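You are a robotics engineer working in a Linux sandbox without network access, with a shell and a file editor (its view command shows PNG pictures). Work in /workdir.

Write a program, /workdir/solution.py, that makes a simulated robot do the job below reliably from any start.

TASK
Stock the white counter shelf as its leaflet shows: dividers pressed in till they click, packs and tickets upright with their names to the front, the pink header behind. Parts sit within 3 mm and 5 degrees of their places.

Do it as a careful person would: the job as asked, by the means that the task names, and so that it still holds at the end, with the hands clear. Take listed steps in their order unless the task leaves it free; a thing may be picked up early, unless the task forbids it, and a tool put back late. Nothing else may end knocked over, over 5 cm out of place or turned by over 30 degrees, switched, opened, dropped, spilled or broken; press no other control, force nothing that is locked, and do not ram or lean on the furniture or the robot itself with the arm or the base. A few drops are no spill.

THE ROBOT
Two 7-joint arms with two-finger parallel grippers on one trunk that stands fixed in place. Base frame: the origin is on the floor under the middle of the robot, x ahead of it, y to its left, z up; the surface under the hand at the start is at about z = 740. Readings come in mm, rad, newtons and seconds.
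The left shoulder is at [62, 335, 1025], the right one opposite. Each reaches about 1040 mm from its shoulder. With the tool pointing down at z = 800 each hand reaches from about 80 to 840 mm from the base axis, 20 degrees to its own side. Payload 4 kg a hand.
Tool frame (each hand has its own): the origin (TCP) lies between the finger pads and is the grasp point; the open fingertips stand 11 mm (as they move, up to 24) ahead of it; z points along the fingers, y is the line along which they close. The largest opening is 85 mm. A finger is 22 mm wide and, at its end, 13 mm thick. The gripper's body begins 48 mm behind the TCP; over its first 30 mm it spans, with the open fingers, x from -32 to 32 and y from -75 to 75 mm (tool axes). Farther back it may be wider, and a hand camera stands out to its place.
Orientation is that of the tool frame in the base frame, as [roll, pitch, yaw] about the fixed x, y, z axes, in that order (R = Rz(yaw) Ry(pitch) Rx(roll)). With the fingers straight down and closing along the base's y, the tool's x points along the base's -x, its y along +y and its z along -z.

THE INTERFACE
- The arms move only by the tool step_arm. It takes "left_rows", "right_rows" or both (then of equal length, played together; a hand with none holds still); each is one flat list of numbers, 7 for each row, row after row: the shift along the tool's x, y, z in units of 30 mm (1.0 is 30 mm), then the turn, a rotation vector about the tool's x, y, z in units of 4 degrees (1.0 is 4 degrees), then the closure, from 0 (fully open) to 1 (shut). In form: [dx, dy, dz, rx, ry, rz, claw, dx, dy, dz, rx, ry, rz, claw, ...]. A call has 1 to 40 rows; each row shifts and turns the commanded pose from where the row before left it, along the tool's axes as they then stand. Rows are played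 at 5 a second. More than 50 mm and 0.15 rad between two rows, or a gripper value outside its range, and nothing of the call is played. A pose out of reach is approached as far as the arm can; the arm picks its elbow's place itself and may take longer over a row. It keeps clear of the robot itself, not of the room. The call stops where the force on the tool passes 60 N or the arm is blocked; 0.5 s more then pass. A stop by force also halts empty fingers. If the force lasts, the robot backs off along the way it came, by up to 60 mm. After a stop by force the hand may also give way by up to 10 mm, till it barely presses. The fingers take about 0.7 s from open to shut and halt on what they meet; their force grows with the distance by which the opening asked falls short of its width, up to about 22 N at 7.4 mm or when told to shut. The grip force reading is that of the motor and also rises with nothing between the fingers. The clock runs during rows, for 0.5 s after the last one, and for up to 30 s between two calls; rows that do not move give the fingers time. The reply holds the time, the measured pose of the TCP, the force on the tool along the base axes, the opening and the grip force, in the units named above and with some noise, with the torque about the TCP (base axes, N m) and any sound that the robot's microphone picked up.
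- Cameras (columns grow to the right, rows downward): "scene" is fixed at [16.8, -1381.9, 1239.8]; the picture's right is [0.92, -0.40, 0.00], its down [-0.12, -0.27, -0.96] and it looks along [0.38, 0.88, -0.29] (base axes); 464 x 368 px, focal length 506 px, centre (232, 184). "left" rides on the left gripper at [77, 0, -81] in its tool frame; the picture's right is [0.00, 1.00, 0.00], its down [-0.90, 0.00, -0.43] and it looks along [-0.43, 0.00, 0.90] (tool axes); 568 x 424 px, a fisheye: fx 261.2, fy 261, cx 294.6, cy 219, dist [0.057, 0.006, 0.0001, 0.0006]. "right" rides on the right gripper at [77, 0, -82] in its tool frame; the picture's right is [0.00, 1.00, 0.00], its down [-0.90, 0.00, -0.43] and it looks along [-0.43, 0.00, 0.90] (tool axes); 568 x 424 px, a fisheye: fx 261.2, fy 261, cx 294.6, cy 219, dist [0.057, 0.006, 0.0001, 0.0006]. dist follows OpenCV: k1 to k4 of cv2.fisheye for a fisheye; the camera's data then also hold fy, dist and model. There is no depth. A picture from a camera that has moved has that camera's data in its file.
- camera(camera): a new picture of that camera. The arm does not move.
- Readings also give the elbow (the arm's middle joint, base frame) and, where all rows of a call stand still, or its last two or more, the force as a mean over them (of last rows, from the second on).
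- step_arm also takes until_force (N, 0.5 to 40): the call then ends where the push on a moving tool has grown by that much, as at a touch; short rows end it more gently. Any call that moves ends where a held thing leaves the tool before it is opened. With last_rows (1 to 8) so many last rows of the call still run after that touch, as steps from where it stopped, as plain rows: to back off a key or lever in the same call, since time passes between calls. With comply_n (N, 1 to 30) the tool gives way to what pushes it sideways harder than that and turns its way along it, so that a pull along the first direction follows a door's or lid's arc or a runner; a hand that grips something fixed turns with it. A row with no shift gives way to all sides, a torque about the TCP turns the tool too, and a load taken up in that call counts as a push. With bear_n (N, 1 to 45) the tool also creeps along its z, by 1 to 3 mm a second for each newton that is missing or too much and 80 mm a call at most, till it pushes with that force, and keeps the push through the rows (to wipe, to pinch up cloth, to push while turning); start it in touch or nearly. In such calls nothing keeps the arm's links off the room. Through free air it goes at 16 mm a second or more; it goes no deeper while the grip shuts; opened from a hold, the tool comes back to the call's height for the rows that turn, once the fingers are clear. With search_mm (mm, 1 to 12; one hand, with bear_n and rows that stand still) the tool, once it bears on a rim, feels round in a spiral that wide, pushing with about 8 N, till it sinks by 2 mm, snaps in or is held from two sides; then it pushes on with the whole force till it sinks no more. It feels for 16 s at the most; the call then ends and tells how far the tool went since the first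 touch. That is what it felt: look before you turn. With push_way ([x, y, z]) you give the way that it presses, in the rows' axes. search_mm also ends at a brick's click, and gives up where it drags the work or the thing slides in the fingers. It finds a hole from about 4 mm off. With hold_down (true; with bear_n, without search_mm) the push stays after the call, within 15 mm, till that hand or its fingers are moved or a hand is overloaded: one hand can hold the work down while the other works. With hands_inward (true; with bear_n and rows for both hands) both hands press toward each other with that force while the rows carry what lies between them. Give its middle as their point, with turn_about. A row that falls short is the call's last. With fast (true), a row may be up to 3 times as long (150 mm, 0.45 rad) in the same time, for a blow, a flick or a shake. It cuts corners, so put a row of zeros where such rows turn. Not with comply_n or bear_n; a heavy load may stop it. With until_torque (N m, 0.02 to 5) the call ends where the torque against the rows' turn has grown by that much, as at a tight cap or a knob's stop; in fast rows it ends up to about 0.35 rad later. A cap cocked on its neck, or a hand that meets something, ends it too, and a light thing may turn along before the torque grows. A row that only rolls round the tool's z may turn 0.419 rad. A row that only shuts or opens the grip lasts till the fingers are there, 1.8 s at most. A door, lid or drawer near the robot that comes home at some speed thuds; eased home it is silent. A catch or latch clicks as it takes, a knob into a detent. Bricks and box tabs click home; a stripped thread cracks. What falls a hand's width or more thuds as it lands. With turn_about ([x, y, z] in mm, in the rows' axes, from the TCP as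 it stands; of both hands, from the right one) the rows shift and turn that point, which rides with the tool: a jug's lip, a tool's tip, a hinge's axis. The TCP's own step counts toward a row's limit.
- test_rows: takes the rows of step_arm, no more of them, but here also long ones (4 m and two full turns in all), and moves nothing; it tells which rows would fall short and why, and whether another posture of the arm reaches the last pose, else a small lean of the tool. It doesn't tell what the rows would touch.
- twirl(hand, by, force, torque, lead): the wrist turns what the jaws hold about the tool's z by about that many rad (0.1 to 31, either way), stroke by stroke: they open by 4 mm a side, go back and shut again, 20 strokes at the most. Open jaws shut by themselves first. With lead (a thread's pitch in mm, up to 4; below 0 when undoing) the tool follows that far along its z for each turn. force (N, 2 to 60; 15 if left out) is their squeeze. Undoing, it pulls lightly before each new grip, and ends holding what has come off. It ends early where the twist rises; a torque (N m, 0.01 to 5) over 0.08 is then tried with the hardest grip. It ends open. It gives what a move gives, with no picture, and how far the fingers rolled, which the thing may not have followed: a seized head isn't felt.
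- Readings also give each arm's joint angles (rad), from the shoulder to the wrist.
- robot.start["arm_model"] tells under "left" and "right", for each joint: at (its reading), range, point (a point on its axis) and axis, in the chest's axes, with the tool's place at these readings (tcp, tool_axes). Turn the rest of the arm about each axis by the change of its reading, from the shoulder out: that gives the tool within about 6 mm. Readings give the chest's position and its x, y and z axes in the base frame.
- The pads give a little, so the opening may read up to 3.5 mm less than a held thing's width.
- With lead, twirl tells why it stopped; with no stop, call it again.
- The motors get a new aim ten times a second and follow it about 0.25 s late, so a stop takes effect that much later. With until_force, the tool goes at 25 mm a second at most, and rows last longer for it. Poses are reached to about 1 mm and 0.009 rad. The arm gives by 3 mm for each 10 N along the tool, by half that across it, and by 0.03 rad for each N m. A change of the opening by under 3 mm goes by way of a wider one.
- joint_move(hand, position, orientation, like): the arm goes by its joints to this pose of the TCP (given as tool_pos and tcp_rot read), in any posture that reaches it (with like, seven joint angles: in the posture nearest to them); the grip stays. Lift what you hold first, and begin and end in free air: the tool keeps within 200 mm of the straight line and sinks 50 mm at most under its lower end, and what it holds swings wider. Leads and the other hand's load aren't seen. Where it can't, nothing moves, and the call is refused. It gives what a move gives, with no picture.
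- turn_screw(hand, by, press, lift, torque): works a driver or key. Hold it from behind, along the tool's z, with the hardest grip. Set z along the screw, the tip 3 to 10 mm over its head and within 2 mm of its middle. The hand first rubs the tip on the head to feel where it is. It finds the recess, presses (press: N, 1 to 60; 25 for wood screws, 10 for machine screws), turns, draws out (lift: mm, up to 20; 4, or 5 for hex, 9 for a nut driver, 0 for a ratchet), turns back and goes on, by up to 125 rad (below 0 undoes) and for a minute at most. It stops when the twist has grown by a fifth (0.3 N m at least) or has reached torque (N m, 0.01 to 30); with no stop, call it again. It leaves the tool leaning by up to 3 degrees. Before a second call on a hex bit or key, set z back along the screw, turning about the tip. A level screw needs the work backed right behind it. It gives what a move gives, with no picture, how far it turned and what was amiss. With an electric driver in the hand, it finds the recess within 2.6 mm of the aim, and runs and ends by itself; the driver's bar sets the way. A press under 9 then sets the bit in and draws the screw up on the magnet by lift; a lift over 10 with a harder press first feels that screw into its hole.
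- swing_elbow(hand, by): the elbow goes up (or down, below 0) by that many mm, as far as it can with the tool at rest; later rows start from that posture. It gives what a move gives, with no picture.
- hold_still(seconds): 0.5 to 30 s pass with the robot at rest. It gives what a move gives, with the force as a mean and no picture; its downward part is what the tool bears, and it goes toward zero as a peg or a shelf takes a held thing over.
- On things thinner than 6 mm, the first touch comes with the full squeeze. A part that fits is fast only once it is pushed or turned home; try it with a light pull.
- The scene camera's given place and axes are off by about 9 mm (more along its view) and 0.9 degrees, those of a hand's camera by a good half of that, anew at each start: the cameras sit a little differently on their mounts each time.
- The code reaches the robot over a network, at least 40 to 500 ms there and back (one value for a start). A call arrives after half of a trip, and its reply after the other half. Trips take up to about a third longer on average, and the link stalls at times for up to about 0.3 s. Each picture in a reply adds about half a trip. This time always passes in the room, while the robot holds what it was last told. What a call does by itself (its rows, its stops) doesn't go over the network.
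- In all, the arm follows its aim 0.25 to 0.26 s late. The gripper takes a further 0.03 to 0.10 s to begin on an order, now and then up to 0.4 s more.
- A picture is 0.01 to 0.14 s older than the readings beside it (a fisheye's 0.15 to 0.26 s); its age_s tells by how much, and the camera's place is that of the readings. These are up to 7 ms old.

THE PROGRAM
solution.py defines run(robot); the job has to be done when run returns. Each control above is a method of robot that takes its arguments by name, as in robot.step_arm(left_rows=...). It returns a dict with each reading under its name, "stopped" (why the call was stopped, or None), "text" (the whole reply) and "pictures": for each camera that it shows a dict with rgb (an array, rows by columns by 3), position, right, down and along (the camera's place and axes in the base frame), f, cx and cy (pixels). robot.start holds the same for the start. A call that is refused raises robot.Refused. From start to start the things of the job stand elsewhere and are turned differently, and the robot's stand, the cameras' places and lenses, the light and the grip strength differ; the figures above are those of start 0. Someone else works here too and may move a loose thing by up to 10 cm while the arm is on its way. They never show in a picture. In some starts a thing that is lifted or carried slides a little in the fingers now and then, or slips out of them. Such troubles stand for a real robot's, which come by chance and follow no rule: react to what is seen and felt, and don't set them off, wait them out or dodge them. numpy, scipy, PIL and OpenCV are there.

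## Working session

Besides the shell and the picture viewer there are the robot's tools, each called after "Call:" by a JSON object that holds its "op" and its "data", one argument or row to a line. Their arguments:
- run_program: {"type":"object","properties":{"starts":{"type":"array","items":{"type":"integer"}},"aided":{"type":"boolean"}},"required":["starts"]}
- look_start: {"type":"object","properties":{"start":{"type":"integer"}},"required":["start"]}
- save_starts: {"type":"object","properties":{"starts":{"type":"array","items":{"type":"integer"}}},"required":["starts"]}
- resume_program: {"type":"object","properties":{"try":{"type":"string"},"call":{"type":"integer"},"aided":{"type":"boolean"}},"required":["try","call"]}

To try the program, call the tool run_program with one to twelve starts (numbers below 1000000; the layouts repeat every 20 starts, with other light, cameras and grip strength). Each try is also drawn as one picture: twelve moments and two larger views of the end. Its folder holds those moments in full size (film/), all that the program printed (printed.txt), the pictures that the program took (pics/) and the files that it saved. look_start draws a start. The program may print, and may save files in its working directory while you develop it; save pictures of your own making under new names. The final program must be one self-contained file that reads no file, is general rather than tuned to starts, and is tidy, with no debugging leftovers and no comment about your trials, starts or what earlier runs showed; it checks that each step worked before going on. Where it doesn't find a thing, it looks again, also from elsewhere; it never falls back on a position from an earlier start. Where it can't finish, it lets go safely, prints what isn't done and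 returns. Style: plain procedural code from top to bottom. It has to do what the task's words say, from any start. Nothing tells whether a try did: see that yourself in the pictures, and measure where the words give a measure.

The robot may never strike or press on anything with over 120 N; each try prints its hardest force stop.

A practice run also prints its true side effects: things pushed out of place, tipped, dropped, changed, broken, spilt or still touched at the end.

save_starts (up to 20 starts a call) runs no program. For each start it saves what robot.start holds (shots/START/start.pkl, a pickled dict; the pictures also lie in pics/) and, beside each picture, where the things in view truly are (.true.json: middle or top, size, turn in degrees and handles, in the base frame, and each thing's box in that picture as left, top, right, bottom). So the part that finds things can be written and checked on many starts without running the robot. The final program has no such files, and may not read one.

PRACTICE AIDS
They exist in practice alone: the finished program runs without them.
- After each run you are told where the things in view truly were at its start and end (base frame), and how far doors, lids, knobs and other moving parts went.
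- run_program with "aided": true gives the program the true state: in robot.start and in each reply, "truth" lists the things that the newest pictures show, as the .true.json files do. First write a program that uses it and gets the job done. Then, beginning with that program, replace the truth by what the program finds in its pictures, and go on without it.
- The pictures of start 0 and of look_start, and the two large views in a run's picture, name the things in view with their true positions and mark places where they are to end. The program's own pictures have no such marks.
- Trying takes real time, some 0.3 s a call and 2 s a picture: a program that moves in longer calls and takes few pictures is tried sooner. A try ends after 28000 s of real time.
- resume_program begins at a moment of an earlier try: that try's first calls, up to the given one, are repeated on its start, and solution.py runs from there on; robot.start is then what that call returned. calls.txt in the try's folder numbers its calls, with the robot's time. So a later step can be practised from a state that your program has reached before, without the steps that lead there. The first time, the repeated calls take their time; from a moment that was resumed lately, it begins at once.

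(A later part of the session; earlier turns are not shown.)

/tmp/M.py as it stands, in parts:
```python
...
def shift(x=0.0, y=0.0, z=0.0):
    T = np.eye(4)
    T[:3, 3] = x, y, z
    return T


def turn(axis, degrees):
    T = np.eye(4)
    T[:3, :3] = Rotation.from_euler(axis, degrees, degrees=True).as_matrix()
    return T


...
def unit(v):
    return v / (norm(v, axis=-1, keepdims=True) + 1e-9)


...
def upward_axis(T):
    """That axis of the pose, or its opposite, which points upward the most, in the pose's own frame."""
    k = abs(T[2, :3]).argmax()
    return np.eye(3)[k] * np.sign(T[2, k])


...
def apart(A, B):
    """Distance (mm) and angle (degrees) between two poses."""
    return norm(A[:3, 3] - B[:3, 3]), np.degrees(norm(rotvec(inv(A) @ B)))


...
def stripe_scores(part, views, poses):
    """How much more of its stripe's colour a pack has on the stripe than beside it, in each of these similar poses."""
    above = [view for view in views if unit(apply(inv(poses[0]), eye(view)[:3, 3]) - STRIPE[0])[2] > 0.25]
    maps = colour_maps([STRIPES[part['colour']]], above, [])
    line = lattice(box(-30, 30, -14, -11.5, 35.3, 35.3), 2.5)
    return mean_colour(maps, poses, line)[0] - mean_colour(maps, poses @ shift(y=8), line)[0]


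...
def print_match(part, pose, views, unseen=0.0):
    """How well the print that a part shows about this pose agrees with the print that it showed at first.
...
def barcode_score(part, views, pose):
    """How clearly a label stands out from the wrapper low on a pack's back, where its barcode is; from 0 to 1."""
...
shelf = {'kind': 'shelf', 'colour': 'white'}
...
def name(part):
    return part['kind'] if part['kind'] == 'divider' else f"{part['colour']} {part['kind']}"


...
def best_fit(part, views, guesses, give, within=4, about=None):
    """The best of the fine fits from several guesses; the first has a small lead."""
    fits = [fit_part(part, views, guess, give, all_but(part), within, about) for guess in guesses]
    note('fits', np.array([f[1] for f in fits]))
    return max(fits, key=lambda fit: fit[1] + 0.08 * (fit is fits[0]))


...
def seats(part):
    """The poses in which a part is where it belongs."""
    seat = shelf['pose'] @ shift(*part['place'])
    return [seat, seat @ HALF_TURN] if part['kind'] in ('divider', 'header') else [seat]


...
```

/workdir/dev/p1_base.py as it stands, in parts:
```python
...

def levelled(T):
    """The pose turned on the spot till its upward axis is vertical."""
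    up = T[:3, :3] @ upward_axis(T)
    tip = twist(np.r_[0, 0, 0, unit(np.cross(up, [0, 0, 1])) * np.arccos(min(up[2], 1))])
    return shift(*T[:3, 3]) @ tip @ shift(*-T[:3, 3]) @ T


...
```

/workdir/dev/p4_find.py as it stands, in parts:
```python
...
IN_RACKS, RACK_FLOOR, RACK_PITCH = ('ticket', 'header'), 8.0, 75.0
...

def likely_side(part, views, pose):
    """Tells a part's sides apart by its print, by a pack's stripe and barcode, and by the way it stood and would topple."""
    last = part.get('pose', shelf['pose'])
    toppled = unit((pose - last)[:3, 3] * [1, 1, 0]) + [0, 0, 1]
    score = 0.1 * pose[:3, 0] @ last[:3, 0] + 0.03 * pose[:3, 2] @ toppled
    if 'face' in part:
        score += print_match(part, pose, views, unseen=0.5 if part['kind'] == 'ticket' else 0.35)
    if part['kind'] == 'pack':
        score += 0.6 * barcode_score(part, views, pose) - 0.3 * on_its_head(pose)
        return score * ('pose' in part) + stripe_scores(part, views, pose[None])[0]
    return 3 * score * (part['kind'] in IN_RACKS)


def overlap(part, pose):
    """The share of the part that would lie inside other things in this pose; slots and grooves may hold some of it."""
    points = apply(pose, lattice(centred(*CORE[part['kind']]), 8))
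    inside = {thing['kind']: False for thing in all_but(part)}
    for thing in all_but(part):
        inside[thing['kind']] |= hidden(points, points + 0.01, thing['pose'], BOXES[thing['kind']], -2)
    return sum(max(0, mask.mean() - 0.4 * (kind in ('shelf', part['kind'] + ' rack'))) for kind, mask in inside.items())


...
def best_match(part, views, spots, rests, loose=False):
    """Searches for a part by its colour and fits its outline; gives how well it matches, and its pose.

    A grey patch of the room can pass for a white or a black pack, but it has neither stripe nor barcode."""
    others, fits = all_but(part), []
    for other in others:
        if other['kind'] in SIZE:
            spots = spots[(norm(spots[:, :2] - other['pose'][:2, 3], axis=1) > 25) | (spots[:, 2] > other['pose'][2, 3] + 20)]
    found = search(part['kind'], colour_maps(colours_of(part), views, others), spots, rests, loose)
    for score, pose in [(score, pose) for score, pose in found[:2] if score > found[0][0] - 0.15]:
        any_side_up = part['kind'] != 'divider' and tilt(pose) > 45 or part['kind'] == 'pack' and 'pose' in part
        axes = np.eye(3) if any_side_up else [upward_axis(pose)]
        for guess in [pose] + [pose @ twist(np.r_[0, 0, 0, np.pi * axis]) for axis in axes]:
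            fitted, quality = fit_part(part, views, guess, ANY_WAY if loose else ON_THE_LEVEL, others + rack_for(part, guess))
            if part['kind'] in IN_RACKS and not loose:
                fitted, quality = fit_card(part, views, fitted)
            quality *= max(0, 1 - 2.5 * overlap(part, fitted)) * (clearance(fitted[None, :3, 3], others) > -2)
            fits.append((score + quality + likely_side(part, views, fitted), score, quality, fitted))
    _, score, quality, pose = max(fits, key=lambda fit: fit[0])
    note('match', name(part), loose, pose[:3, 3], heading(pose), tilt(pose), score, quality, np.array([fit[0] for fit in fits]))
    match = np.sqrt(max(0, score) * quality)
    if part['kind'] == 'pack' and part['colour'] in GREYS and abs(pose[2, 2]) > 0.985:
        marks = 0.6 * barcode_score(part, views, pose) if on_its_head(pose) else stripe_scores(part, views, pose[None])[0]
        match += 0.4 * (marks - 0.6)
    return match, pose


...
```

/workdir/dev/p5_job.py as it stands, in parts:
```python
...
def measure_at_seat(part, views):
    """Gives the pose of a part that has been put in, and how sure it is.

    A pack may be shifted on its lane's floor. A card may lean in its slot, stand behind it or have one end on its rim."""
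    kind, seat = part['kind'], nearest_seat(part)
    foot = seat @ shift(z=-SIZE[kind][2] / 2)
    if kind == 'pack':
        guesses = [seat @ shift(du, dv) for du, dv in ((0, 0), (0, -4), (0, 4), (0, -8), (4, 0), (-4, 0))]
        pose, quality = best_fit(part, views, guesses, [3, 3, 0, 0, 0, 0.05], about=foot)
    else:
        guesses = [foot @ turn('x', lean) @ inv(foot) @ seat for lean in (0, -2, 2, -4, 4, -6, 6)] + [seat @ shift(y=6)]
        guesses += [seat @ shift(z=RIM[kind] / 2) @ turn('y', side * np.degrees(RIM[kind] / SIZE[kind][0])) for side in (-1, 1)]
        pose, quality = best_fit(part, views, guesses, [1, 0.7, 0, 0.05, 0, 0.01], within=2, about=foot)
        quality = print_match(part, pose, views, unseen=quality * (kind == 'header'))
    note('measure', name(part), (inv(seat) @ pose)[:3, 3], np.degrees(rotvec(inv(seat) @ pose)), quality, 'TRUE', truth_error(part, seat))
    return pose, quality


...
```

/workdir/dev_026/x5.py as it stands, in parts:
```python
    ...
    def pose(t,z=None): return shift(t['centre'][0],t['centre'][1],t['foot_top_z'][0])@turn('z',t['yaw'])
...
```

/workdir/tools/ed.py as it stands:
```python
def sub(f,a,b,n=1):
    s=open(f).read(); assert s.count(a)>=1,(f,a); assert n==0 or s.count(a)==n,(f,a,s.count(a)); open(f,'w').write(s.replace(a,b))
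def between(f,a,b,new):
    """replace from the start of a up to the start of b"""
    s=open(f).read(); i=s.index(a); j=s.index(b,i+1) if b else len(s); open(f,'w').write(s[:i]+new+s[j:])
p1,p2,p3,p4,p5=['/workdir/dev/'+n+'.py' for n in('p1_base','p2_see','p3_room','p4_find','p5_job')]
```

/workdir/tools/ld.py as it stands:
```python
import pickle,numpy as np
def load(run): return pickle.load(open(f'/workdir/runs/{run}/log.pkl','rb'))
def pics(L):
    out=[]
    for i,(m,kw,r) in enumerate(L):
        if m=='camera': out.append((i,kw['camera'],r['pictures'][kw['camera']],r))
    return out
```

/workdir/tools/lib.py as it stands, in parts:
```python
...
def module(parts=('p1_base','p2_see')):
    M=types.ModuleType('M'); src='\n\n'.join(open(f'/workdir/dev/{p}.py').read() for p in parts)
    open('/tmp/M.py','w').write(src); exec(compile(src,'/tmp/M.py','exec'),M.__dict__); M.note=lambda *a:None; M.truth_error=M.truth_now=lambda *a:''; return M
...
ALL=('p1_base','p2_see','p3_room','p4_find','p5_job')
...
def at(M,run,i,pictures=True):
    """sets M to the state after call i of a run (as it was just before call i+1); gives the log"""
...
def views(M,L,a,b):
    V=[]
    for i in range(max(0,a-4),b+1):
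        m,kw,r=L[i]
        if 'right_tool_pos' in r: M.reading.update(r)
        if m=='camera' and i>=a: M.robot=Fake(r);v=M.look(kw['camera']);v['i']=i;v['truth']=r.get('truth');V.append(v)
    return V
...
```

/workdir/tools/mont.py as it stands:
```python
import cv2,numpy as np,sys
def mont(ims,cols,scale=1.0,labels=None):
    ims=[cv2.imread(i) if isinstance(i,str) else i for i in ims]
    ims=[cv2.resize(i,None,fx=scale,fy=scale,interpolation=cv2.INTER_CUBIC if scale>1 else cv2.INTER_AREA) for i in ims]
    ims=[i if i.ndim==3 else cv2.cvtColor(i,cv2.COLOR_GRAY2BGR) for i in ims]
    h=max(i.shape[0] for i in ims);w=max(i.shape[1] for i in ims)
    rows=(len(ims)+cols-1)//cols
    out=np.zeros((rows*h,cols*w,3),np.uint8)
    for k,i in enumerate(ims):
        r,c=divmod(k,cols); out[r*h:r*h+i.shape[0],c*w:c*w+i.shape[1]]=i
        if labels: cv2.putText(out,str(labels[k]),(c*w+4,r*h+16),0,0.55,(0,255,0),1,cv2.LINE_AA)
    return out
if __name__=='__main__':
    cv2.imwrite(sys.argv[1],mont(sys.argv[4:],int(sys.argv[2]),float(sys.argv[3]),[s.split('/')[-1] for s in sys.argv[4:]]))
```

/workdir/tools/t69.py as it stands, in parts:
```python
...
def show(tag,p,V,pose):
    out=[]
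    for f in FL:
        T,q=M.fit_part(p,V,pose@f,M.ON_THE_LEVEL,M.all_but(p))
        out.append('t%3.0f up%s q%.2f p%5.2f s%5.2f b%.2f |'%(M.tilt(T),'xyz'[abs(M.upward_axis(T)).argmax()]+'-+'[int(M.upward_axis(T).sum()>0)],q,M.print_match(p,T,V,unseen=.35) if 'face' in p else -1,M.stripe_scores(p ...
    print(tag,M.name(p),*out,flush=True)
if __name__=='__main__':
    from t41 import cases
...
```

```bash
cd /workdir/tools; export OMP_NUM_THREADS=1; cat > t77.py <<'EOF'
from lib import *
import glob
M=module(ALL)
C=[c for f in sorted(glob.glob('/tmp/flips_*.pkl')) for c in pickle.load(open(f,'rb'))]
def up(T): u=M.upward_axis(T);return 'xyz'[abs(u).argmax()]+'-+'[int(u.sum()>0)]
if __name__=='__main__':
  for c in C:
    t=c['truth'];r=c['rows'];T=r[0]['T'];xa=np.degrees(np.arctan2(T[1,0],T[0,0]))
    f=lambda x:'%s q%.2f p%5.2f s%5.2f b%.2f'%(up(x['T']),x['q'],x['p'],x['s'],x['b'])
    tot=[x['c']+x['q']+x['prior'] for x in r];k=1+int(np.argmax(tot[1:]))
    print(c['run'][4:].replace('start',''),c['i'],c['name'][:3],t and (t['tilt'],round(t['centre'][2]),round((xa-t['yaw']+180)%360-180)),'|',f(r[0]),'| %5.2f'%(tot[0]-tot[k]),k,f(r[k]))
EOF
python t77.py
```

```text
61 342 bla (0, 776, 0) | z+ q0.81 p 0.95 s 0.93 b1.00 |  2.21 5 x+ q0.63 p 0.20 s 0.00 b0.68
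63 168 whi (0, 776, 0) | z+ q0.76 p 0.90 s 0.69 b0.33 |  1.55 5 x+ q0.63 p 0.08 s 0.00 b0.66
65 178 yel (0, 776, 0) | z+ q0.84 p 0.61 s 0.60 b0.00 |  0.83 5 x+ q0.65 p  nan s 0.00 b0.63
65 187 yel (0, 776, 0) | z+ q0.77 p 0.72 s 0.49 b1.00 |  1.63 6 x- q0.59 p 0.18 s 0.23 b0.19
65 205 yel (0, 776, 0) | z+ q0.81 p 0.67 s 0.60 b1.00 |  1.21 5 x+ q0.71 p 0.26 s 0.09 b0.97
68 168 bla (0, 776, 0) | z+ q0.79 p 0.98 s 0.90 b0.00 |  1.56 1 z+ q0.55 p  nan s-0.03 b0.72
71 241 bla (0, 776, 0) | z+ q0.74 p 0.88 s 0.92 b1.00 |  2.03 3 z- q0.67 p 0.49 s 0.00 b0.85
76 284 bla (0, 776, 0) | z+ q0.79 p 0.92 s 0.95 b1.00 |  1.86 3 z- q0.80 p 0.46 s 0.00 b0.49
78 247 yel (0, 776, 0) | z+ q0.76 p 0.16 s 0.77 b0.00 |  0.25 6 x- q0.59 p  nan s 0.07 b0.95
79 227 blu (0, 776, 0) | z+ q0.85 p 0.79 s 0.93 b1.00 |  1.38 6 x- q0.72 p 0.28 s 0.38 b0.95
79 236 blu (0, 776, 0) | z+ q0.87 p 0.96 s 0.90 b1.00 |  2.04 6 x- q0.65 p 0.26 s 0.10 b0.77
79 984 yel (0, 796, 0) | z+ q0.79 p 0.74 s 0.77 b0.00 |  0.95 7 x+ q0.68 p 0.26 s-0.00 b0.91
98 216 bla (0, 776, 0) | z+ q0.78 p 0.94 s 0.92 b1.00 |  2.10 4 x- q0.62 p 0.28 s 0.00 b0.62
98 225 bla (0, 776, 0) | z+ q0.67 p 0.95 s 0.87 b1.00 |  1.96 3 z- q0.62 p 0.61 s 0.00 b0.75
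98 390 whi (0, 776, 0) | z+ q0.83 p 0.93 s 0.67 b0.91 |  1.83 4 x- q0.66 p 0.22 s 0.00 b0.66
4 157 whi (90, 762, -180) | y+ q0.88 p  nan s 0.00 b0.08 | -0.81 3 y+ q0.89 p  nan s 0.00 b1.00
4 201 whi (180, 776, 0) | z- q0.83 p 0.54 s 0.00 b1.00 |  0.14 6 x+ q0.67 p 0.19 s 0.00 b0.89
4 383 whi (90, 762, 1) | y+ q0.78 p  nan s 0.00 b0.96 |  0.71 2 y- q0.79 p 0.28 s 0.00 b0.00
4 429 whi (0, 776, 0) | z+ q0.84 p 0.86 s 0.68 b1.00 |  1.69 7 x+ q0.66 p 0.22 s 0.00 b0.90
4 499 bla (0, 776, 0) | z+ q0.80 p 0.96 s 0.92 b1.00 |  1.99 4 x- q0.71 p 0.21 s-0.00 b0.80
4 515 bla (0, 776, 0) | z+ q0.80 p 0.96 s 0.92 b1.00 |  2.09 4 x- q0.68 p 0.21 s-0.00 b0.68
4 532 bla (0, 776, 0) | z+ q0.82 p 0.95 s 0.93 b1.00 |  2.35 6 x- q0.68 p 0.24 s-0.00 b0.25
4 549 bla (0, 776, 0) | z+ q0.79 p 0.96 s 0.93 b1.00 |  2.40 5 x+ q0.49 p 0.11 s-0.00 b0.63
4 565 bla (0, 776, 0) | z+ q0.81 p 0.96 s 0.93 b1.00 |  2.10 4 x- q0.70 p 0.20 s 0.00 b0.69
4 631 whi (180, 776, 1) | z- q0.91 p 0.27 s 0.00 b1.00 |  0.17 6 x+ q0.70 p 0.12 s 0.00 b0.89
4 659 whi (90, 762, 0) | y- q0.78 p 0.90 s 0.59 b0.00 |  1.06 2 y+ q0.77 p  nan s 0.00 b0.05
4 704 whi (0, 776, 0) | z+ q0.84 p 0.86 s 0.80 b0.91 |  1.84 7 x+ q0.61 p 0.28 s 0.00 b0.86
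4 737 yel (90, 762, -180) | y+ q0.86 p  nan s 0.00 b0.17 | -0.64 3 y+ q0.85 p  nan s 0.00 b1.00
4 781 yel (180, 776, 0) | z- q0.80 p 0.77 s 0.00 b1.00 |  0.47 7 x- q0.67 p 0.04 s 0.01 b0.89
4 826 yel (180, 776, 1) | z- q0.82 p 0.49 s 0.00 b1.00 |  0.34 6 x+ q0.70 p 0.16 s-0.02 b0.79
4 853 yel (90, 762, 0) | y- q0.80 p 0.93 s 0.76 b0.00 |  1.17 5 y+ q0.61 p  nan s-0.12 b0.91
4 900 yel (0, 776, 0) | z+ q0.85 p 0.82 s 0.81 b1.00 |  1.79 7 x+ q0.69 p 0.17 s 0.03 b0.86
7 152 whi (90, 762, -179) | y+ q0.81 p  nan s 0.00 b0.28 | -0.56 3 y+ q0.82 p  nan s 0.00 b0.76
7 196 whi (180, 776, 0) | z- q0.84 p 0.51 s 0.00 b0.92 |  0.14 6 x+ q0.65 p 0.14 s 0.00 b0.87
7 224 whi (90, 762, 0) | y- q0.74 p 0.86 s 0.60 b0.00 |  0.94 2 y+ q0.74 p  nan s 0.00 b0.19
7 269 whi (0, 776, 0) | z+ q0.86 p 0.89 s 0.78 b0.98 |  2.06 5 x+ q0.64 p 0.27 s 0.00 b0.53
7 364 bla (90, 762, 179) | y+ q0.62 p  nan s 0.00 b0.61 | -0.40 3 y+ q0.64 p  nan s 0.00 b1.00
7 420 bla (180, 776, -1) | z- q0.69 p 0.80 s 0.00 b1.00 |  0.55 4 x+ q0.61 p-0.08 s 0.00 b0.96
7 442 bla (90, 762, -1) | y- q0.74 p 0.93 s 0.90 b0.00 |  1.09 1 y+ q0.72 p  nan s-0.00 b1.00
7 457 bla (90, 762, -1) | y- q0.71 p 0.93 s 0.81 b0.00 |  0.99 1 y+ q0.70 p  nan s-0.00 b1.00
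7 472 bla (90, 762, -1) | y- q0.70 p 0.92 s 0.79 b0.00 |  0.96 1 y+ q0.70 p  nan s-0.00 b1.00
7 487 bla (90, 762, -1) | y- q0.74 p 0.91 s 0.79 b0.00 |  1.13 2 y+ q0.75 p  nan s 0.00 b0.35
7 577 yel (90, 762, 0) | y+ q0.80 p  nan s 0.00 b1.00 |  0.64 3 y+ q0.80 p  nan s 0.12 b0.17
7 606 yel (90, 762, 0) | y+ q0.85 p  nan s 0.35 b1.00 |  0.86 3 y+ q0.85 p  nan s 0.01 b0.40
7 651 yel (0, 776, 0) | z+ q0.72 p 0.56 s 0.48 b1.00 |  1.34 6 x- q0.56 p 0.07 s-0.01 b0.87
7 761 bla (90, 762, -1) | y- q0.70 p 0.94 s 0.84 b0.00 |  1.04 1 y+ q0.69 p  nan s-0.00 b1.00
7 776 bla (90, 762, -1) | y- q0.69 p 0.93 s 0.78 b0.00 |  1.08 6 y+ q0.49 p  nan s 0.01 b1.00
7 785 bla (90, 762, -1) | y- q0.70 p 0.92 s 0.86 b0.00 |  1.03 1 y+ q0.70 p  nan s-0.00 b1.00
7 800 bla (90, 762, -1) | y- q0.71 p 0.93 s 0.77 b0.00 |  0.95 1 y+ q0.71 p  nan s-0.00 b1.00
7 815 bla (90, 762, -1) | y- q0.72 p 0.93 s 0.75 b0.00 |  0.93 1 y+ q0.72 p  nan s-0.00 b1.00
7 839 bla (90, 762, -1) | y- q0.74 p 0.92 s 0.88 b0.00 |  1.06 1 y+ q0.73 p  nan s-0.00 b1.00
7 854 bla (90, 762, -1) | y- q0.74 p 0.92 s 0.85 b0.00 |  1.04 1 y+ q0.73 p  nan s-0.00 b1.00
7 869 bla (90, 762, -1) | y- q0.69 p 0.92 s 0.82 b0.00 |  0.99 1 y+ q0.69 p  nan s-0.00 b1.00
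7 878 bla (90, 762, -1) | y- q0.73 p 0.92 s 0.89 b0.00 |  1.23 6 y+ q0.49 p  nan s 0.01 b1.00
7 893 bla (90, 762, -1) | y- q0.72 p 0.91 s 0.82 b0.00 |  0.98 1 y+ q0.72 p  nan s-0.00 b1.00
93 172 whi (90, 762, 179) | y+ q0.67 p  nan s 0.00 b0.04 | -0.82 3 y+ q0.69 p  nan s 0.12 b0.74
93 220 whi (180, 776, 0) | z- q0.89 p 0.62 s 0.00 b1.00 |  0.30 6 x+ q0.72 p 0.06 s 0.00 b0.98
93 477 whi (90, 762, 1) | y+ q0.86 p  nan s 0.00 b0.69 |  0.65 3 y+ q0.86 p  nan s 0.00 b0.01
93 528 whi (0, 776, 0) | z+ q0.81 p 0.88 s 0.50 b1.00 |  1.68 5 x+ q0.69 p 0.22 s-0.00 b0.52
93 566 blu (0, 776, 0) | z+ q0.81 p 0.71 s 0.74 b0.31 |  0.82 4 x- q0.67 p 0.06 s 0.70 b0.47
93 614 whi (90, 762, -1) | y+ q0.73 p  nan s 0.00 b1.00 |  0.78 3 y+ q0.72 p  nan s 0.00 b0.14
93 664 whi (0, 776, 0) | z+ q0.83 p 0.88 s 0.50 b1.00 |  1.63 5 x+ q0.66 p 0.26 s-0.00 b0.63
99 179 whi (90, 762, -180) | y+ q0.79 p  nan s 0.00 b0.03 | -0.83 3 y+ q0.79 p  nan s 0.00 b1.00
99 231 whi (90, 762, 0) | y+ q0.80 p  nan s 0.00 b1.00 |  0.19 3 y+ q0.80 p  nan s 0.00 b0.33
99 277 whi (0, 776, 0) | z+ q0.91 p 0.90 s 0.65 b1.00 |  1.85 5 x+ q0.75 p 0.22 s 0.00 b0.71
99 377 blu (90, 762, -180) | y+ q0.78 p  nan s-0.16 b0.08 | -0.85 3 y+ q0.80 p  nan s-0.13 b1.00
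99 420 blu None | z- q0.88 p 0.70 s 0.00 b0.93 |  0.13 6 x+ q0.70 p 0.33 s 0.00 b1.00
99 450 blu (90, 762, -1) | y- q0.81 p 0.81 s 0.92 b0.00 |  0.87 1 y+ q0.82 p  nan s 0.61 b0.17
99 496 blu (0, 776, 1) | z+ q0.92 p 0.90 s 0.95 b1.00 |  2.15 6 x- q0.72 p 0.26 s 0.05 b0.54
99 608 yel (90, 762, 0) | y+ q0.81 p  nan s 0.00 b1.00 |  0.59 4 y+ q0.61 p  nan s 0.02 b0.58
99 655 yel (0, 776, 0) | z+ q0.87 p 0.66 s 0.55 b1.00 |  1.41 5 x+ q0.69 p 0.14 s 0.01 b0.91
1 165 whi (0, 776, 0) | z+ q0.82 p 0.82 s 0.74 b0.42 |  1.48 5 x+ q0.71 p 0.18 s 0.00 b0.61
1 415 bla (0, 776, 1) | z+ q0.69 p 0.86 s 0.95 b1.00 |  1.93 6 x- q0.61 p 0.06 s 0.00 b0.91
1 424 bla (0, 776, 1) | z+ q0.66 p 0.93 s 0.95 b1.00 |  2.16 6 x- q0.53 p 0.25 s-0.00 b0.64
1 475 whi (0, 776, 0) | z+ q0.80 p 0.95 s 0.77 b0.62 |  1.72 7 x+ q0.71 p 0.16 s 0.00 b0.72
13 166 whi (90, 762, -179) | y+ q0.82 p  nan s 0.00 b0.08 | -0.83 3 y+ q0.84 p  nan s 0.01 b1.00
13 213 whi (180, 776, 0) | z- q0.92 p 0.43 s 0.00 b1.00 |  0.31 6 x+ q0.65 p 0.02 s 0.00 b1.00
13 236 whi (90, 762, 1) | y+ q0.84 p  nan s 0.01 b1.00 |  0.65 3 y+ q0.84 p  nan s 0.00 b0.17
13 279 whi (0, 776, 0) | z+ q0.84 p 0.95 s 0.73 b1.00 |  2.13 5 x+ q0.62 p 0.17 s 0.00 b0.63
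13 375 blu (90, 762, -180) | y+ q0.83 p  nan s 0.00 b0.18 | -0.74 3 y+ q0.82 p  nan s 0.00 b1.00
13 422 blu (180, 776, -3) | x+ q0.61 p 0.02 s 0.05 b1.00 | -0.17 5 z+ q0.46 p 0.41 s 0.42 b0.11
13 442 blu (180, 776, 180) | z+ q0.62 p 0.44 s 0.08 b0.13 | -0.22 7 x+ q0.68 p 0.29 s 0.05 b0.60
13 533 yel (0, 776, 0) | z+ q0.85 p 0.97 s 0.85 b1.00 |  2.06 5 x+ q0.72 p 0.20 s 0.00 b0.67
13 542 yel (0, 776, 0) | z+ q0.87 p 0.94 s 0.76 b1.00 |  2.16 4 x- q0.63 p 0.11 s-0.04 b0.71
16 695 yel (0, 796, 0) | z+ q0.84 p 0.84 s 0.78 b0.00 |  1.14 5 x+ q0.69 p  nan s-0.00 b0.70
16 710 yel (0, 796, 0) | z+ q0.81 p 0.84 s 0.72 b0.00 |  0.91 6 x- q0.68 p  nan s 0.00 b0.99
16 739 yel (40, 799, -1) | z+ q0.79 p  nan s 0.64 b1.00 |  1.00 7 x+ q0.61 p  nan s-0.00 b0.90
16 767 yel (0, 776, 0) | z+ q0.84 p 0.94 s 0.70 b1.00 |  2.07 2 z- q0.82 p 0.42 s 0.00 b0.23
19 176 whi (0, 776, 0) | z+ q0.84 p 0.87 s 0.90 b0.57 |  1.61 4 x- q0.70 p 0.20 s 0.00 b0.94
19 185 whi (0, 776, 0) | z+ q0.87 p 0.90 s 0.90 b1.00 |  2.08 4 x- q0.61 p 0.17 s 0.00 b0.88
19 283 blu (90, 762, 180) | y+ q0.83 p  nan s 0.00 b0.26 | -0.69 3 y+ q0.82 p  nan s 0.00 b1.00
19 333 blu (180, 776, 1) | z- q0.94 p 0.71 s 0.00 b1.00 | -0.02 6 x+ q0.73 p 0.24 s 0.26 b1.00
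19 357 blu (90, 762, -1) | y- q0.79 p 0.91 s 0.88 b0.00 |  0.69 2 y+ q0.79 p  nan s 0.60 b0.14
19 406 blu (0, 776, 0) | z+ q0.92 p 0.94 s 0.94 b1.00 |  2.16 7 x+ q0.73 p 0.02 s 0.11 b0.92
19 521 yel (90, 762, 0) | y+ q0.83 p  nan s 0.00 b1.00 |  0.61 3 y+ q0.82 p  nan s 0.09 b0.28
19 566 yel (0, 776, 0) | z+ q0.81 p 0.53 s 0.56 b1.00 |  1.30 2 z- q0.84 p 0.49 s 0.00 b0.39
4 187 whi (90, 762, -179) | y+ q0.81 p  nan s 0.00 b0.19 | -0.76 3 y+ q0.81 p  nan s 0.01 b1.00
4 230 whi (180, 776, 0) | z- q0.81 p 0.41 s 0.00 b1.00 | -0.02 6 x+ q0.70 p 0.16 s 0.00 b0.88
4 255 whi (90, 762, 0) | y- q0.85 p 0.85 s 0.86 b0.00 |  1.28 2 y+ q0.83 p  nan s 0.00 b0.06
4 307 whi (0, 776, 0) | z+ q0.87 p 0.77 s 0.80 b0.80 |  1.59 7 x+ q0.72 p 0.23 s 0.00 b0.83
4 386 yel (90, 762, 180) | y- q0.76 p 0.45 s-0.21 b0.00 | -1.73 3 y- q0.82 p 0.93 s 0.72 b0.00
4 432 yel (180, 776, 1) | z- q0.75 p 0.74 s 0.00 b1.00 |  0.26 4 x+ q0.67 p 0.13 s 0.03 b0.92
4 456 yel (90, 762, 0) | y- q0.83 p 0.91 s 0.11 b0.00 |  0.53 5 y+ q0.54 p  nan s 0.37 b0.22
4 500 yel (0, 776, 0) | z+ q0.85 p 0.85 s 0.81 b1.00 |  1.93 7 x+ q0.70 p 0.13 s 0.04 b0.78
4 513 yel (0, 776, 0) | z+ q0.86 p 0.94 s 0.85 b0.00 |  1.32 6 x- q0.68 p  nan s 0.02 b0.79
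4 522 yel (0, 776, 0) | z+ q0.82 p 0.91 s 0.75 b0.88 |  1.88 3 z- q0.81 p 0.71 s 0.00 b0.28
4 640 yel (90, 762, 0) | y+ q0.80 p  nan s 0.00 b1.00 |  0.67 3 y+ q0.79 p  nan s 0.09 b0.17
4 685 yel (0, 776, -1) | z+ q0.86 p 0.87 s 0.81 b1.00 |  1.72 5 x+ q0.78 p 0.24 s 0.04 b0.80
4 705 yel (0, 776, -1) | z+ q0.81 p 0.86 s 0.75 b1.00 |  1.90 4 x- q0.73 p 0.03 s 0.00 b0.84
7 150 whi (90, 762, -179) | y+ q0.77 p  nan s 0.00 b0.18 | -0.66 3 y+ q0.78 p  nan s 0.00 b0.85
7 165 whi (90, 762, 1) | y+ q0.66 p  nan s 0.01 b1.00 |  0.21 3 y+ q0.71 p  nan s 0.00 b0.16
7 174 whi (90, 762, 1) | y+ q0.71 p  nan s 0.00 b0.91 |  0.51 3 y+ q0.71 p  nan s 0.00 b0.37
7 223 whi (0, 776, 0) | z+ q0.81 p 0.91 s 0.64 b0.86 |  1.74 5 x+ q0.69 p 0.27 s 0.00 b0.53
7 336 bla (90, 762, 179) | y- q0.70 p 0.31 s 0.00 b0.00 | -1.82 3 y- q0.69 p 0.95 s 0.93 b0.00
7 390 bla (180, 776, -1) | z- q0.67 p 0.81 s 0.00 b1.00 |  0.33 7 x- q0.60 p 0.11 s-0.00 b1.00
7 419 bla (90, 762, 0) | y- q0.70 p 0.93 s 0.78 b0.00 |  1.09 6 y+ q0.52 p  nan s 0.00 b1.00
7 470 bla (0, 776, 0) | z+ q0.74 p 0.91 s 0.96 b1.00 |  2.43 4 x- q0.55 p 0.05 s 0.00 b0.48
7 579 blu (90, 762, 1) | y+ q0.72 p  nan s 0.54 b1.00 |  1.11 3 y+ q0.72 p  nan s 0.21 b0.12
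7 629 blu (0, 776, 0) | z+ q0.89 p 0.93 s 0.92 b1.00 |  2.09 7 x+ q0.63 p 0.20 s 0.10 b0.74
8 288 yel (0, 776, 0) | z+ q0.79 p  nan s 0.52 b1.00 |  0.94 4 x- q0.72 p  nan s-0.00 b0.74
8 297 yel (0, 776, 0) | z+ q0.77 p 0.96 s 0.67 b1.00 |  2.01 2 z- q0.81 p 0.45 s 0.00 b0.13
8 317 yel (0, 776, 0) | z+ q0.78 p  nan s 0.57 b1.00 |  1.03 4 x- q0.71 p  nan s-0.02 b0.70
8 326 yel (0, 776, 0) | z+ q0.76 p 0.93 s 0.67 b1.00 |  1.92 5 x+ q0.65 p 0.27 s 0.00 b0.40
```

```bash
cd /workdir/tools; export OMP_NUM_THREADS=1; cat > t78.py <<'EOF'
from t77 import *
from itertools import product
def label(c):
    t=c['truth'];T=c['rows'][0]['T'];xa=np.degrees(np.arctan2(T[1,0],T[0,0]))
    if not t: return 0
    if c['run']=='029_start13' and c['i']==422: return None
    if c['run']=='029_start13' and c['i']==442: return 3
    return 3 if abs((xa-t['yaw']+180)%360-180)>170 else 0
def margins(wq,floor,wb,head,end):
    out=[]
    for c in C:
        k=label(c)
        if k is None: continue
        tot=[]
        for x in c['rows']:
            T=x['T'];u=M.upward_axis(T)
            tot.append(x['c']+wq*x['q']+max(floor,.35 if np.isnan(x['p']) else x['p'])+x['s']+wb*x['b']-head*(u[2]<0)-end*abs(u[0])+.1*T[:3,0]@x['last'][:3,0])
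        others=[(t,j) for j,(t,x) in enumerate(zip(tot,c['rows'])) if M.apart(x['T'],c['rows'][k]['T'])[1]>30]
        out.append((round(tot[k]-max(others)[0],2),c['run'][4:]+' %d'%c['i'],up(c['rows'][k]['T']),up(c['rows'][max(others)[1]]['T'])))
    return sorted(out)
for a in [(1,-1,.6,.3,0),(1,.5,.6,.1,.5),(1,.5,.6,0,.5),(1,.5,.8,.1,.7),(1,.35,.8,0,.7),(1,.45,.8,0,.7)]:
    print(a,[(float(m[0]),)+m[1:] for m in margins(*a)[:7]])
EOF
python t78.py
```

```text
(1, -1, 0.6, 0.3, 0) [(-0.29, 'start13 442', 'z-', 'x+'), (0.03, 'start19 333', 'z-', 'x+'), (0.04, 'start4 230', 'z-', 'x+'), (0.16, 'start99 420', 'z-', 'x+'), (0.19, 'start99 231', 'y+', 'y+'), (0.2, 'start4 201', 'z-', 'x+'), (0.2, 'start7 196', 'z-', 'x+')]
(1, 0.5, 0.6, 0.1, 0.5) [(0.19, 'start99 231', 'y+', 'y+'), (0.23, 'start4 201', 'z-', 'z-'), (0.23, 'start4 230', 'z-', 'z-'), (0.27, 'start7 165', 'y+', 'y+'), (0.29, 'start7 364', 'y+', 'y+'), (0.32, 'start13 213', 'z-', 'z-'), (0.32, 'start99 420', 'z-', 'z-')]
(1, 0.5, 0.6, 0, 0.5) [(0.19, 'start99 231', 'y+', 'y+'), (0.23, 'start4 201', 'z-', 'z-'), (0.23, 'start4 230', 'z-', 'z-'), (0.27, 'start7 165', 'y+', 'y+'), (0.29, 'start7 364', 'y+', 'y+'), (0.32, 'start13 213', 'z-', 'z-'), (0.32, 'start99 420', 'z-', 'z-')]
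(1, 0.5, 0.8, 0.1, 0.7) [(0.29, 'start7 364', 'y+', 'y+'), (0.33, 'start99 231', 'y+', 'y+'), (0.36, 'start4 201', 'z-', 'z-'), (0.37, 'start4 230', 'z-', 'z-'), (0.37, 'start4 456', 'y-', 'y+'), (0.43, 'start7 165', 'y+', 'y+'), (0.43, 'start99 420', 'z-', 'z-')]
(1, 0.35, 0.8, 0, 0.7) [(0.29, 'start7 364', 'y+', 'y+'), (0.33, 'start99 231', 'y+', 'y+'), (0.43, 'start4 230', 'z-', 'z-'), (0.43, 'start7 165', 'y+', 'y+'), (0.48, 'start99 377', 'y+', 'y+'), (0.51, 'start4 201', 'z-', 'z-'), (0.52, 'start4 456', 'y-', 'y+')]
(1, 0.45, 0.8, 0, 0.7) [(0.29, 'start7 364', 'y+', 'y+'), (0.33, 'start99 231', 'y+', 'y+'), (0.37, 'start4 230', 'z-', 'z-'), (0.41, 'start4 201', 'z-', 'z-'), (0.42, 'start4 456', 'y-', 'y+'), (0.43, 'start7 165', 'y+', 'y+'), (0.48, 'start99 377', 'y+', 'y+')]
```

```bash
cd /workdir/tools; export OMP_NUM_THREADS=1; cat > /tmp/e.py <<'EOF'
import sys; sys.path.insert(0,'/workdir/tools')
from ed import *
between(p4,'def likely_side(','def overlap(','''def likely_side(part, views, pose):
    """Tells a part's sides apart by its print, by a pack's stripe and barcode, and by the way it stood and would topple.

    A pack hardly comes to rest on one of its sealed ends."""
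    last = part.get('pose', shelf['pose'])
    toppled = unit((pose - last)[:3, 3] * [1, 1, 0]) + [0, 0, 1]
    score = 0.1 * pose[:3, 0] @ last[:3, 0] + 0.03 * pose[:3, 2] @ toppled
    printed = print_match(part, pose, views, unseen=0.5 if part['kind'] == 'ticket' else 0.35) if 'face' in part else 0
    if part['kind'] == 'pack':
        score += max(printed, 0.35) + 0.8 * barcode_score(part, views, pose) - 0.7 * abs(upward_axis(pose)[0])
        return score * ('pose' in part) + stripe_scores(part, views, pose[None])[0]
    return 3 * (score + printed) * (part['kind'] in IN_RACKS)


''')
sub(p4,'''        match += 0.4 * (marks - 0.6)
    return match, pose''','''        match += 0.4 * (marks - 0.6)
    return match - 0.08 * abs(upward_axis(pose)[0]), pose''')
EOF
grep -n "def lying" -A5 ../dev/p4_find.py; python /tmp/e.py; cat > t79.py <<'EOF'
"""stripe at the seat"""
from lib import *
import re
M=module(ALL)
for run in sys.argv[1:]:
    out=[]
    for l in open(f'/workdir/runs/{run}/notes.txt'):
        m=re.match(r'\[(\d+)\] measure (\w+ pack) (\[.*?\]) (\[.*?\]) (\S+)',l)
        if not m: continue
        i=int(m[1]);L=at(M,run,i-1)
        cams=[j for j in range(i-8,i+1) if L[j][0]=='camera']
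        final=len(cams)>=4 and cams[-1]-cams[-4]<=6
        if final: continue
        V=views(M,L,cams[-2],i)
        c=[p for p in M.parts if M.name(p)==m[2] and p['place'] and not p['done']]
        if not c: continue
        p=c[0];pose=M.seats(p)[0]@M.shift(*eval(m[3]))@M.turn('z',eval(m[4])[2])
        out.append('%s%.2f/%s'%(m[2][:3],M.stripe_scores(p,V,pose[None])[0],m[5]))
    print(run,*out,flush=True)
EOF
(python t79.py 029_start13 029_start4 029_start1 029_start8 024_start6{0,1,2,3,4,5,6,7,8,9} > /tmp/f1.txt 2>&1 &
python t79.py 029_start7 029_start19 029_start16 029_start2 025_start7{0,1,3,4,6,7,8,9} 027_start98 > /tmp/f2.txt 2>&1; wait); cat /tmp/f1.txt /tmp/f2.txt
```

```text
54:def lying(kind, leans=(90,)):
55-    """Poses over the origin in which a part has fallen over by so many degrees."""
56-    sides = [turn(axis, lean) for axis in {'divider': 'y', 'pack': 'xy'}.get(kind, 'x') for lean in leans]
57-    return [turn('z', angle) @ shift(z=-bottom(kind, side)) @ side for side in sides for angle in range(0, 180, 12)]
58-
59-
029_start13 whi0.93/0.85 bla0.98/0.58 blu-0.31/0.72 yel0.92/0.84 bla0.98/0.64 yel0.85/0.75 blu0.76/0.85 whi0.81/0.83 whi0.93/0.87
029_start4 whi0.95/0.8 bla0.95/0.71 yel0.96/0.82 yel0.97/0.83 blu0.88/0.91 blu0.90/0.91 yel0.96/0.8 bla0.96/0.76 whi0.97/0.81
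029_start1 whi0.96/0.7 whi0.97/0.71 yel0.94/0.74 yel0.96/0.72 bla0.91/0.7 bla0.91/0.77 blu0.97/0.89 blu0.97/0.87 blu0.97/0.86 yel0.94/0.72 bla0.92/0.68 whi0.97/0.68 whi0.94/0.74
029_start8 whi0.96/0.79 bla0.98/0.64 bla0.98/0.56 blu0.83/0.81 blu0.75/0.82 yel0.95/0.76 yel0.95/0.79 yel0.96/0.8 blu0.80/0.85 bla0.97/0.61 whi0.98/0.77
024_start60 whi0.92/0.86 bla0.97/0.7 blu0.86/0.89 yel0.96/0.79 blu0.87/0.91 yel0.96/0.85 bla0.97/0.7 bla0.97/0.73 whi0.93/0.84
024_start61 whi0.88/0.77 yel0.84/0.78 bla0.98/0.67 blu0.90/0.91 blu0.88/0.91 yel0.86/0.78 bla0.97/0.65 bla0.98/0.7 whi0.92/0.72
024_start62 whi0.84/0.81 bla0.93/0.62 blu0.84/0.93 yel0.83/0.66 yel0.83/0.7 blu0.84/0.89 bla0.95/0.69 whi0.87/0.8
024_start63 whi0.92/0.75 bla0.93/0.64 bla0.92/0.65 yel0.94/0.67 blu0.81/0.86 blu0.81/0.86 yel0.87/0.59 bla0.96/0.66 whi0.90/0.76
024_start64 whi0.97/0.82 bla0.94/0.75 yel0.96/0.82 blu0.96/0.89 blu0.95/0.9 yel0.97/0.82 bla0.95/0.72 whi0.97/0.8 bla0.95/0.63 bla0.95/0.83
024_start65 whi0.84/0.82 yel0.78/0.7 blu0.77/0.85 bla0.95/0.67 yel0.81/0.66 blu0.74/0.89 bla0.95/0.68 whi0.83/0.73
024_start66 whi0.83/0.84 bla0.93/0.67 yel0.84/0.73 yel0.82/0.68 blu0.84/0.93 blu0.86/0.87 yel0.84/0.68 bla0.95/0.71 bla0.97/0.7 whi0.83/0.81
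024_start67 whi0.86/0.81 yel0.86/0.71 bla0.97/0.65 bla0.98/0.63 blu0.70/0.88 yel0.87/0.71 yel0.87/0.7 blu0.70/0.89 bla0.96/0.61 whi0.89/0.8 whi0.94/0.78 whi0.95/0.87
024_start68 whi0.96/0.82 bla0.88/0.72 blu0.96/0.91 blu0.97/0.95 yel0.97/0.81 yel0.97/0.84 yel0.97/0.82 blu0.97/0.91 blu0.97/0.92 bla0.91/0.71 bla0.93/0.72 whi0.96/0.81
024_start69 whi0.93/0.79 bla0.96/0.62 yel0.93/0.77 blu0.81/0.82 blu0.82/0.82 yel0.93/0.77 yel0.95/0.8 bla0.96/0.64 bla0.98/0.64 whi0.96/0.76 bla0.98/0.74 bla0.98/0.83
029_start7 whi0.87/0.75 yel0.82/0.72 bla0.95/0.65 blu0.88/0.86 yel0.82/0.72 blu0.89/0.85 bla0.97/0.61 bla0.97/0.65 whi0.84/0.75
029_start19 whi0.78/0.85 bla0.97/0.63 blu0.79/0.87 yel0.90/0.72 bla0.97/0.69 yel0.90/0.71 blu0.77/0.83 whi0.85/0.76 whi0.91/0.77
029_start16 whi0.95/0.8 blu0.97/0.88 yel0.95/0.79 bla0.90/0.72 bla0.93/0.77 blu0.97/0.92 yel0.96/0.8 whi0.93/0.8 bla0.91/0.74 blu0.97/0.93 yel0.96/0.9
029_start2 whi0.83/0.8 bla0.96/0.7 blu0.93/0.92 yel0.72/0.67 yel0.79/0.7 yel0.80/0.7 blu0.93/0.9 bla0.96/0.76 whi0.78/0.81 yel0.80/0.68
025_start70 whi0.83/0.82 bla0.95/0.71 blu0.87/0.93 yel0.79/0.73 yel0.82/0.77 yel0.82/0.73 blu0.89/0.89 bla0.90/0.65 bla0.96/0.75 whi0.84/0.86 yel0.82/0.78
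025_start71 whi0.93/0.87 whi0.95/0.87 yel0.97/0.81 bla0.94/0.66 blu0.95/0.88 yel0.96/0.79 blu0.96/0.88 bla0.96/0.73 whi0.85/0.9 whi0.95/0.9 whi0.93/0.89 bla0.96/0.68
025_start73 whi0.78/0.77 bla0.97/0.54 blu0.70/0.89 yel0.77/0.67 yel0.81/0.66 yel0.82/0.69 blu0.72/0.87 whi0.79/0.76 bla0.97/0.63 bla0.98/0.61
025_start74 whi0.85/0.89 bla0.95/0.69 yel0.82/0.83 blu0.93/0.88 yel0.84/0.84 yel0.83/0.86 blu0.93/0.92 bla0.95/0.7 whi0.87/0.89 whi0.92/0.92
025_start76 whi0.81/0.83 blu0.43/0.93 yel0.87/0.73 yel0.93/0.78 bla0.98/0.68 blu0.45/0.91 yel0.84/0.69 bla0.97/0.63 bla0.98/0.67 whi0.58/0.83 whi0.85/0.83 yel0.93/0.66 yel0.93/0.76
025_start77 whi0.89/0.84 bla0.92/0.74 yel0.96/0.77 blu0.94/0.91 blu0.95/0.91 yel0.97/0.76 bla0.95/0.68 bla0.95/0.67 whi0.91/0.78 yel0.96/0.82
025_start78 whi0.91/0.83 yel0.91/0.79 bla0.98/0.64 blu0.81/0.81 blu0.84/0.9 yel0.87/0.77 bla0.98/0.73 whi0.84/0.78 blu0.89/0.92 bla0.98/0.81
025_start79 whi0.94/0.83 bla0.90/0.67 blu0.97/0.85 yel0.96/0.74 yel0.96/0.74 yel0.96/0.76 blu0.97/0.88 bla0.96/0.7 whi0.98/0.76 blu0.97/0.77 yel0.97/0.83 yel0.97/0.82 yel0.97/0.81
027_start98 whi0.84/0.75 yel0.88/0.68 bla0.98/0.68 blu0.37/0.85 blu0.40/0.84 yel0.84/0.59 bla0.98/0.64 whi0.87/0.71
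```

```bash
cd /workdir/tools; export OMP_NUM_THREADS=1; cat > /tmp/e.py <<'EOF'
import sys; sys.path.insert(0,'/workdir/tools')
from ed import *
sub(p4,"    return match - 0.08 * abs(upward_axis(pose)[0]), pose","    return match - 0.08 * on_its_end(pose) * (part['kind'] == 'pack'), pose")
sub(p4,"0.7 * abs(upward_axis(pose)[0])","0.7 * on_its_end(pose)")
sub(p1,'''def levelled(T):''','''def on_its_end(T):
    return upward_axis(T)[0] != 0


def levelled(T):''')
sub(p5,'''        pose, quality = best_fit(part, views, guesses, [3, 3, 0, 0, 0, 0.05], about=foot)
''','''        pose, quality = best_fit(part, views, guesses, [3, 3, 0, 0, 0, 0.05], about=foot)
        quality *= stripe_scores(part, views, pose[None])[0] > 0.12
''')
sub(p5,'''    A pack may be shifted on its lane's floor. A card may lean in its slot, stand behind it or have one end on its rim."""''',
'''    A pack may be shifted on its lane's floor; its stripe shows that it is the right way round. A card may lean in
    its slot, stand behind it or have one end on its rim."""''')
EOF
python /tmp/e.py; sed -e 's/if final: continue/if not final: continue/' -e 's/V=views(M,L,cams\[-2\],i)/V=views(M,L,cams[-4],i)/' -e "s/ and not p\['done'\]\]/ and p['done']];c=c[len([o for o in out if o[:3]==m[2][:3]])%2:]/" t79.py > t80.py
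(python t80.py 029_start13 029_start4 029_start1 029_start8 024_start6{0,1,2,3,4,5,6,7,8,9} > /tmp/f1.txt 2>&1 &
python t80.py 029_start7 029_start19 029_start16 029_start2 025_start7{0,1,3,4,6,7,8,9} 027_start98 > /tmp/f2.txt 2>&1; wait); cat /tmp/f1.txt /tmp/f2.txt | cut -c1-220
```

```text
029_start13 whi0.74/0.89 yel0.89/0.84 blu0.77/0.87 bla0.87/0.79 whi0.89/0.86 yel0.76/0.85 blu-0.67/0.66 bla0.46/0.94 blu0.93/0.62 whi0.68/0.89 yel0.87/0.82 blu-0.65/0.89 bla0.89/0.76 whi0.84/0.86 yel0.71/0.84 blu0.37/0.6
029_start4 whi0.93/0.84 yel0.83/0.88 blu0.48/0.76 bla0.83/0.76 whi0.75/0.91 yel0.95/0.76 blu0.91/0.92 bla-0.48/0.66 bla0.83/0.77 whi0.92/0.83 yel0.84/0.88 blu0.46/0.78 bla0.92/0.76 whi0.74/0.91 yel0.95/0.78 blu0.93/0.92 
029_start1 whi0.89/0.72 yel0.81/0.9 blu0.94/0.88 bla0.77/0.73 whi0.70/0.88 yel0.93/0.77 blu0.83/0.9 bla0.00/0.0 whi0.07/0.73 bla0.96/0.85 whi0.66/0.7 yel0.81/0.88 blu0.94/0.85 bla0.00/0.74 whi0.88/0.87 yel0.91/0.74 blu0.
029_start8 whi0.77/0.9 yel0.86/0.88 blu0.73/0.89 bla0.90/0.69 whi0.93/0.83 yel0.92/0.85 blu0.86/0.82 bla0.00/0.0 bla0.96/0.74 whi0.77/0.91 yel0.86/0.89 blu0.74/0.88 bla0.00/0.71 whi0.93/0.84 yel0.92/0.85 blu0.87/0.83 bla
024_start60 whi0.82/0.86 yel0.91/0.85 blu0.89/0.91 bla0.94/0.88 whi0.93/0.88 yel0.94/0.77 blu0.58/0.85 bla0.96/0.81
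024_start61 whi0.68/0.93 yel0.89/0.85 blu0.93/0.92 bla0.97/0.82 whi0.86/0.82 yel0.75/0.92 blu0.92/0.88 bla0.92/0.78
024_start62 whi0.83/0.9 yel0.85/0.81 blu0.89/0.92 bla0.94/0.73 whi0.90/0.84 yel0.83/0.77 blu0.93/0.93 bla0.88/0.86
024_start63 whi0.77/0.8 yel0.89/0.74 blu0.89/0.83 bla0.92/0.78 whi0.92/0.69 yel0.84/0.59 blu0.97/0.91
024_start64 whi0.92/0.86 yel0.93/0.84 blu0.86/0.84 bla0.93/0.84
024_start65 whi0.92/0.81 yel0.81/0.78 blu0.85/0.88 bla0.94/0.81 whi0.76/0.9 yel0.78/0.75 blu0.72/0.9 bla0.74/0.64
024_start66 whi0.79/0.87 yel0.86/0.75 blu0.90/0.91 bla0.93/0.75 whi0.92/0.83 yel0.81/0.81 blu0.95/0.92 bla0.78/0.75
024_start67 whi0.82/0.83 yel0.94/0.68 blu0.85/0.85 bla0.95/0.77 whi0.94/0.81 whi0.21/0.72
024_start68 whi0.76/0.9 yel0.89/0.85 blu0.88/0.85 bla0.95/0.81 whi0.84/0.85 yel0.88/0.88 blu0.89/0.9 bla0.97/0.87
024_start69 whi0.84/0.89 yel0.90/0.83 blu0.94/0.91 bla0.75/0.74
029_start7 whi0.49/0.84 yel0.70/0.75 blu0.84/0.84 bla0.84/0.6 whi0.78/0.69 yel0.79/0.58 blu0.82/0.88 bla-0.20/0.8 bla0.96/0.77 whi0.52/0.9 yel0.68/0.74 blu0.84/0.85 bla0.91/0.6 whi0.80/0.7 yel0.80/0.65 blu0.82/0.82 bla0.
029_start19 whi0.59/0.92 yel0.80/0.93 blu0.34/0.88 bla0.93/0.71 whi0.83/0.76 yel0.81/0.74 blu0.77/0.87 bla-0.09/0.88 bla0.91/0.73 whi0.53/0.91 yel0.79/0.92 blu0.34/0.87 bla0.48/0.72 whi0.83/0.75 yel0.81/0.75 blu0.76/0.87
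029_start16 whi0.72/0.9 yel0.85/0.93 blu0.95/0.91 bla0.88/0.64 whi0.89/0.82 yel-0.59/0.46 blu0.90/0.82 bla0.00/0.0 blu0.16/0.95 yel0.73/0.29 bla0.96/0.85 whi0.76/0.91 yel0.83/0.93 blu0.88/0.94 bla0.00/0.7 whi0.91/0.81 ye
029_start2 whi0.82/0.9 yel0.88/0.83 blu0.95/0.96 bla0.90/0.74 whi0.84/0.79 yel0.65/0.73 blu0.89/0.87 bla0.00/0.0 yel0.76/0.76 bla0.96/0.75 whi0.82/0.9 yel0.70/0.83 blu0.95/0.96 bla0.00/0.74 whi0.83/0.78 yel0.87/0.71 blu0
025_start70 whi0.84/0.92 yel0.85/0.68 blu0.94/0.92 bla0.93/0.79 whi0.92/0.88 yel0.88/0.83 blu0.90/0.89 bla0.00/0.0 bla0.90/0.79 whi0.84/0.9 yel0.87/0.75 blu0.94/0.94 bla0.00/0.78 whi0.90/0.88 yel0.88/0.78 blu0.89/0.87 bl
025_start71 whi0.53/0.93 yel0.88/0.85 blu0.93/0.84 bla0.98/0.79 whi0.56/0.85 yel0.83/0.95 blu0.96/0.89 bla0.91/0.8 whi0.84/0.89 blu0.89/0.91 bla0.69/0.72 whi0.52/0.92 yel0.94/0.82 blu0.95/0.8 bla0.83/0.89 whi0.79/0.87 ye
025_start73 whi0.67/0.85 yel0.86/0.69 blu0.80/0.87 bla0.94/0.62 whi0.82/0.67 yel0.79/0.65 blu0.95/0.88 bla0.98/0.66 bla0.29/0.62 whi0.68/0.84 yel0.86/0.72 blu0.78/0.88 bla0.00/0.66 whi0.83/0.7 yel0.81/0.68 blu0.95/0.88 b
025_start74 whi0.52/0.91 yel0.72/0.88 blu0.92/0.86 bla0.92/0.79 whi0.53/0.85 yel0.69/0.79 blu0.95/0.87 bla0.00/0.0 whi-0.26/0.88 bla0.97/0.81 whi0.84/0.9 yel0.89/0.88 blu0.91/0.86 bla0.00/0.83 whi0.80/0.85 yel0.82/0.78 b
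025_start76 whi0.75/0.9 yel0.88/0.78 blu0.76/0.86 bla0.92/0.77 yel0.89/0.65 blu0.84/0.8 bla0.00/0.0 whi0.89/0.82 yel0.41/0.76 bla0.95/0.71 whi0.49/0.92 yel0.89/0.79 blu0.73/0.86 bla0.00/0.74 yel0.47/0.75 blu0.87/0.79 bla
025_start77 whi0.91/0.85 yel0.79/0.91 blu0.90/0.93 bla0.81/0.73 whi0.61/0.89 yel0.93/0.69 blu0.77/0.82 bla0.00/0.0 yel-0.30/0.83 bla0.94/0.82 whi0.90/0.84 yel0.63/0.93 blu0.89/0.92 bla0.00/0.76 whi0.60/0.87 yel0.58/0.67 
025_start78 whi0.77/0.89 yel0.86/0.82 blu0.90/0.88 bla0.86/0.68 whi0.92/0.81 yel0.84/0.88 blu0.81/0.91 bla0.00/0.0 blu-0.49/0.93 bla0.96/0.78 whi0.76/0.86 yel0.87/0.8 blu0.77/0.86 bla0.00/0.69 whi0.92/0.82 yel0.86/0.9 bl
025_start79 whi0.79/0.88 yel0.87/0.93 blu0.90/0.94 bla0.91/0.76 whi0.91/0.84 yel0.88/0.77 blu0.96/0.93 bla0.92/0.8 blu-0.43/0.91 whi0.78/0.92 yel0.84/0.89 blu0.90/0.97 bla0.92/0.79 whi0.92/0.87 yel0.86/0.79 blu0.85/0.83 
027_start98 whi0.86/0.76 yel0.87/0.59 blu0.80/0.79 bla0.80/0.76 whi0.68/0.8 yel0.72/0.72 blu0.69/0.86 bla1.00/0.79
```

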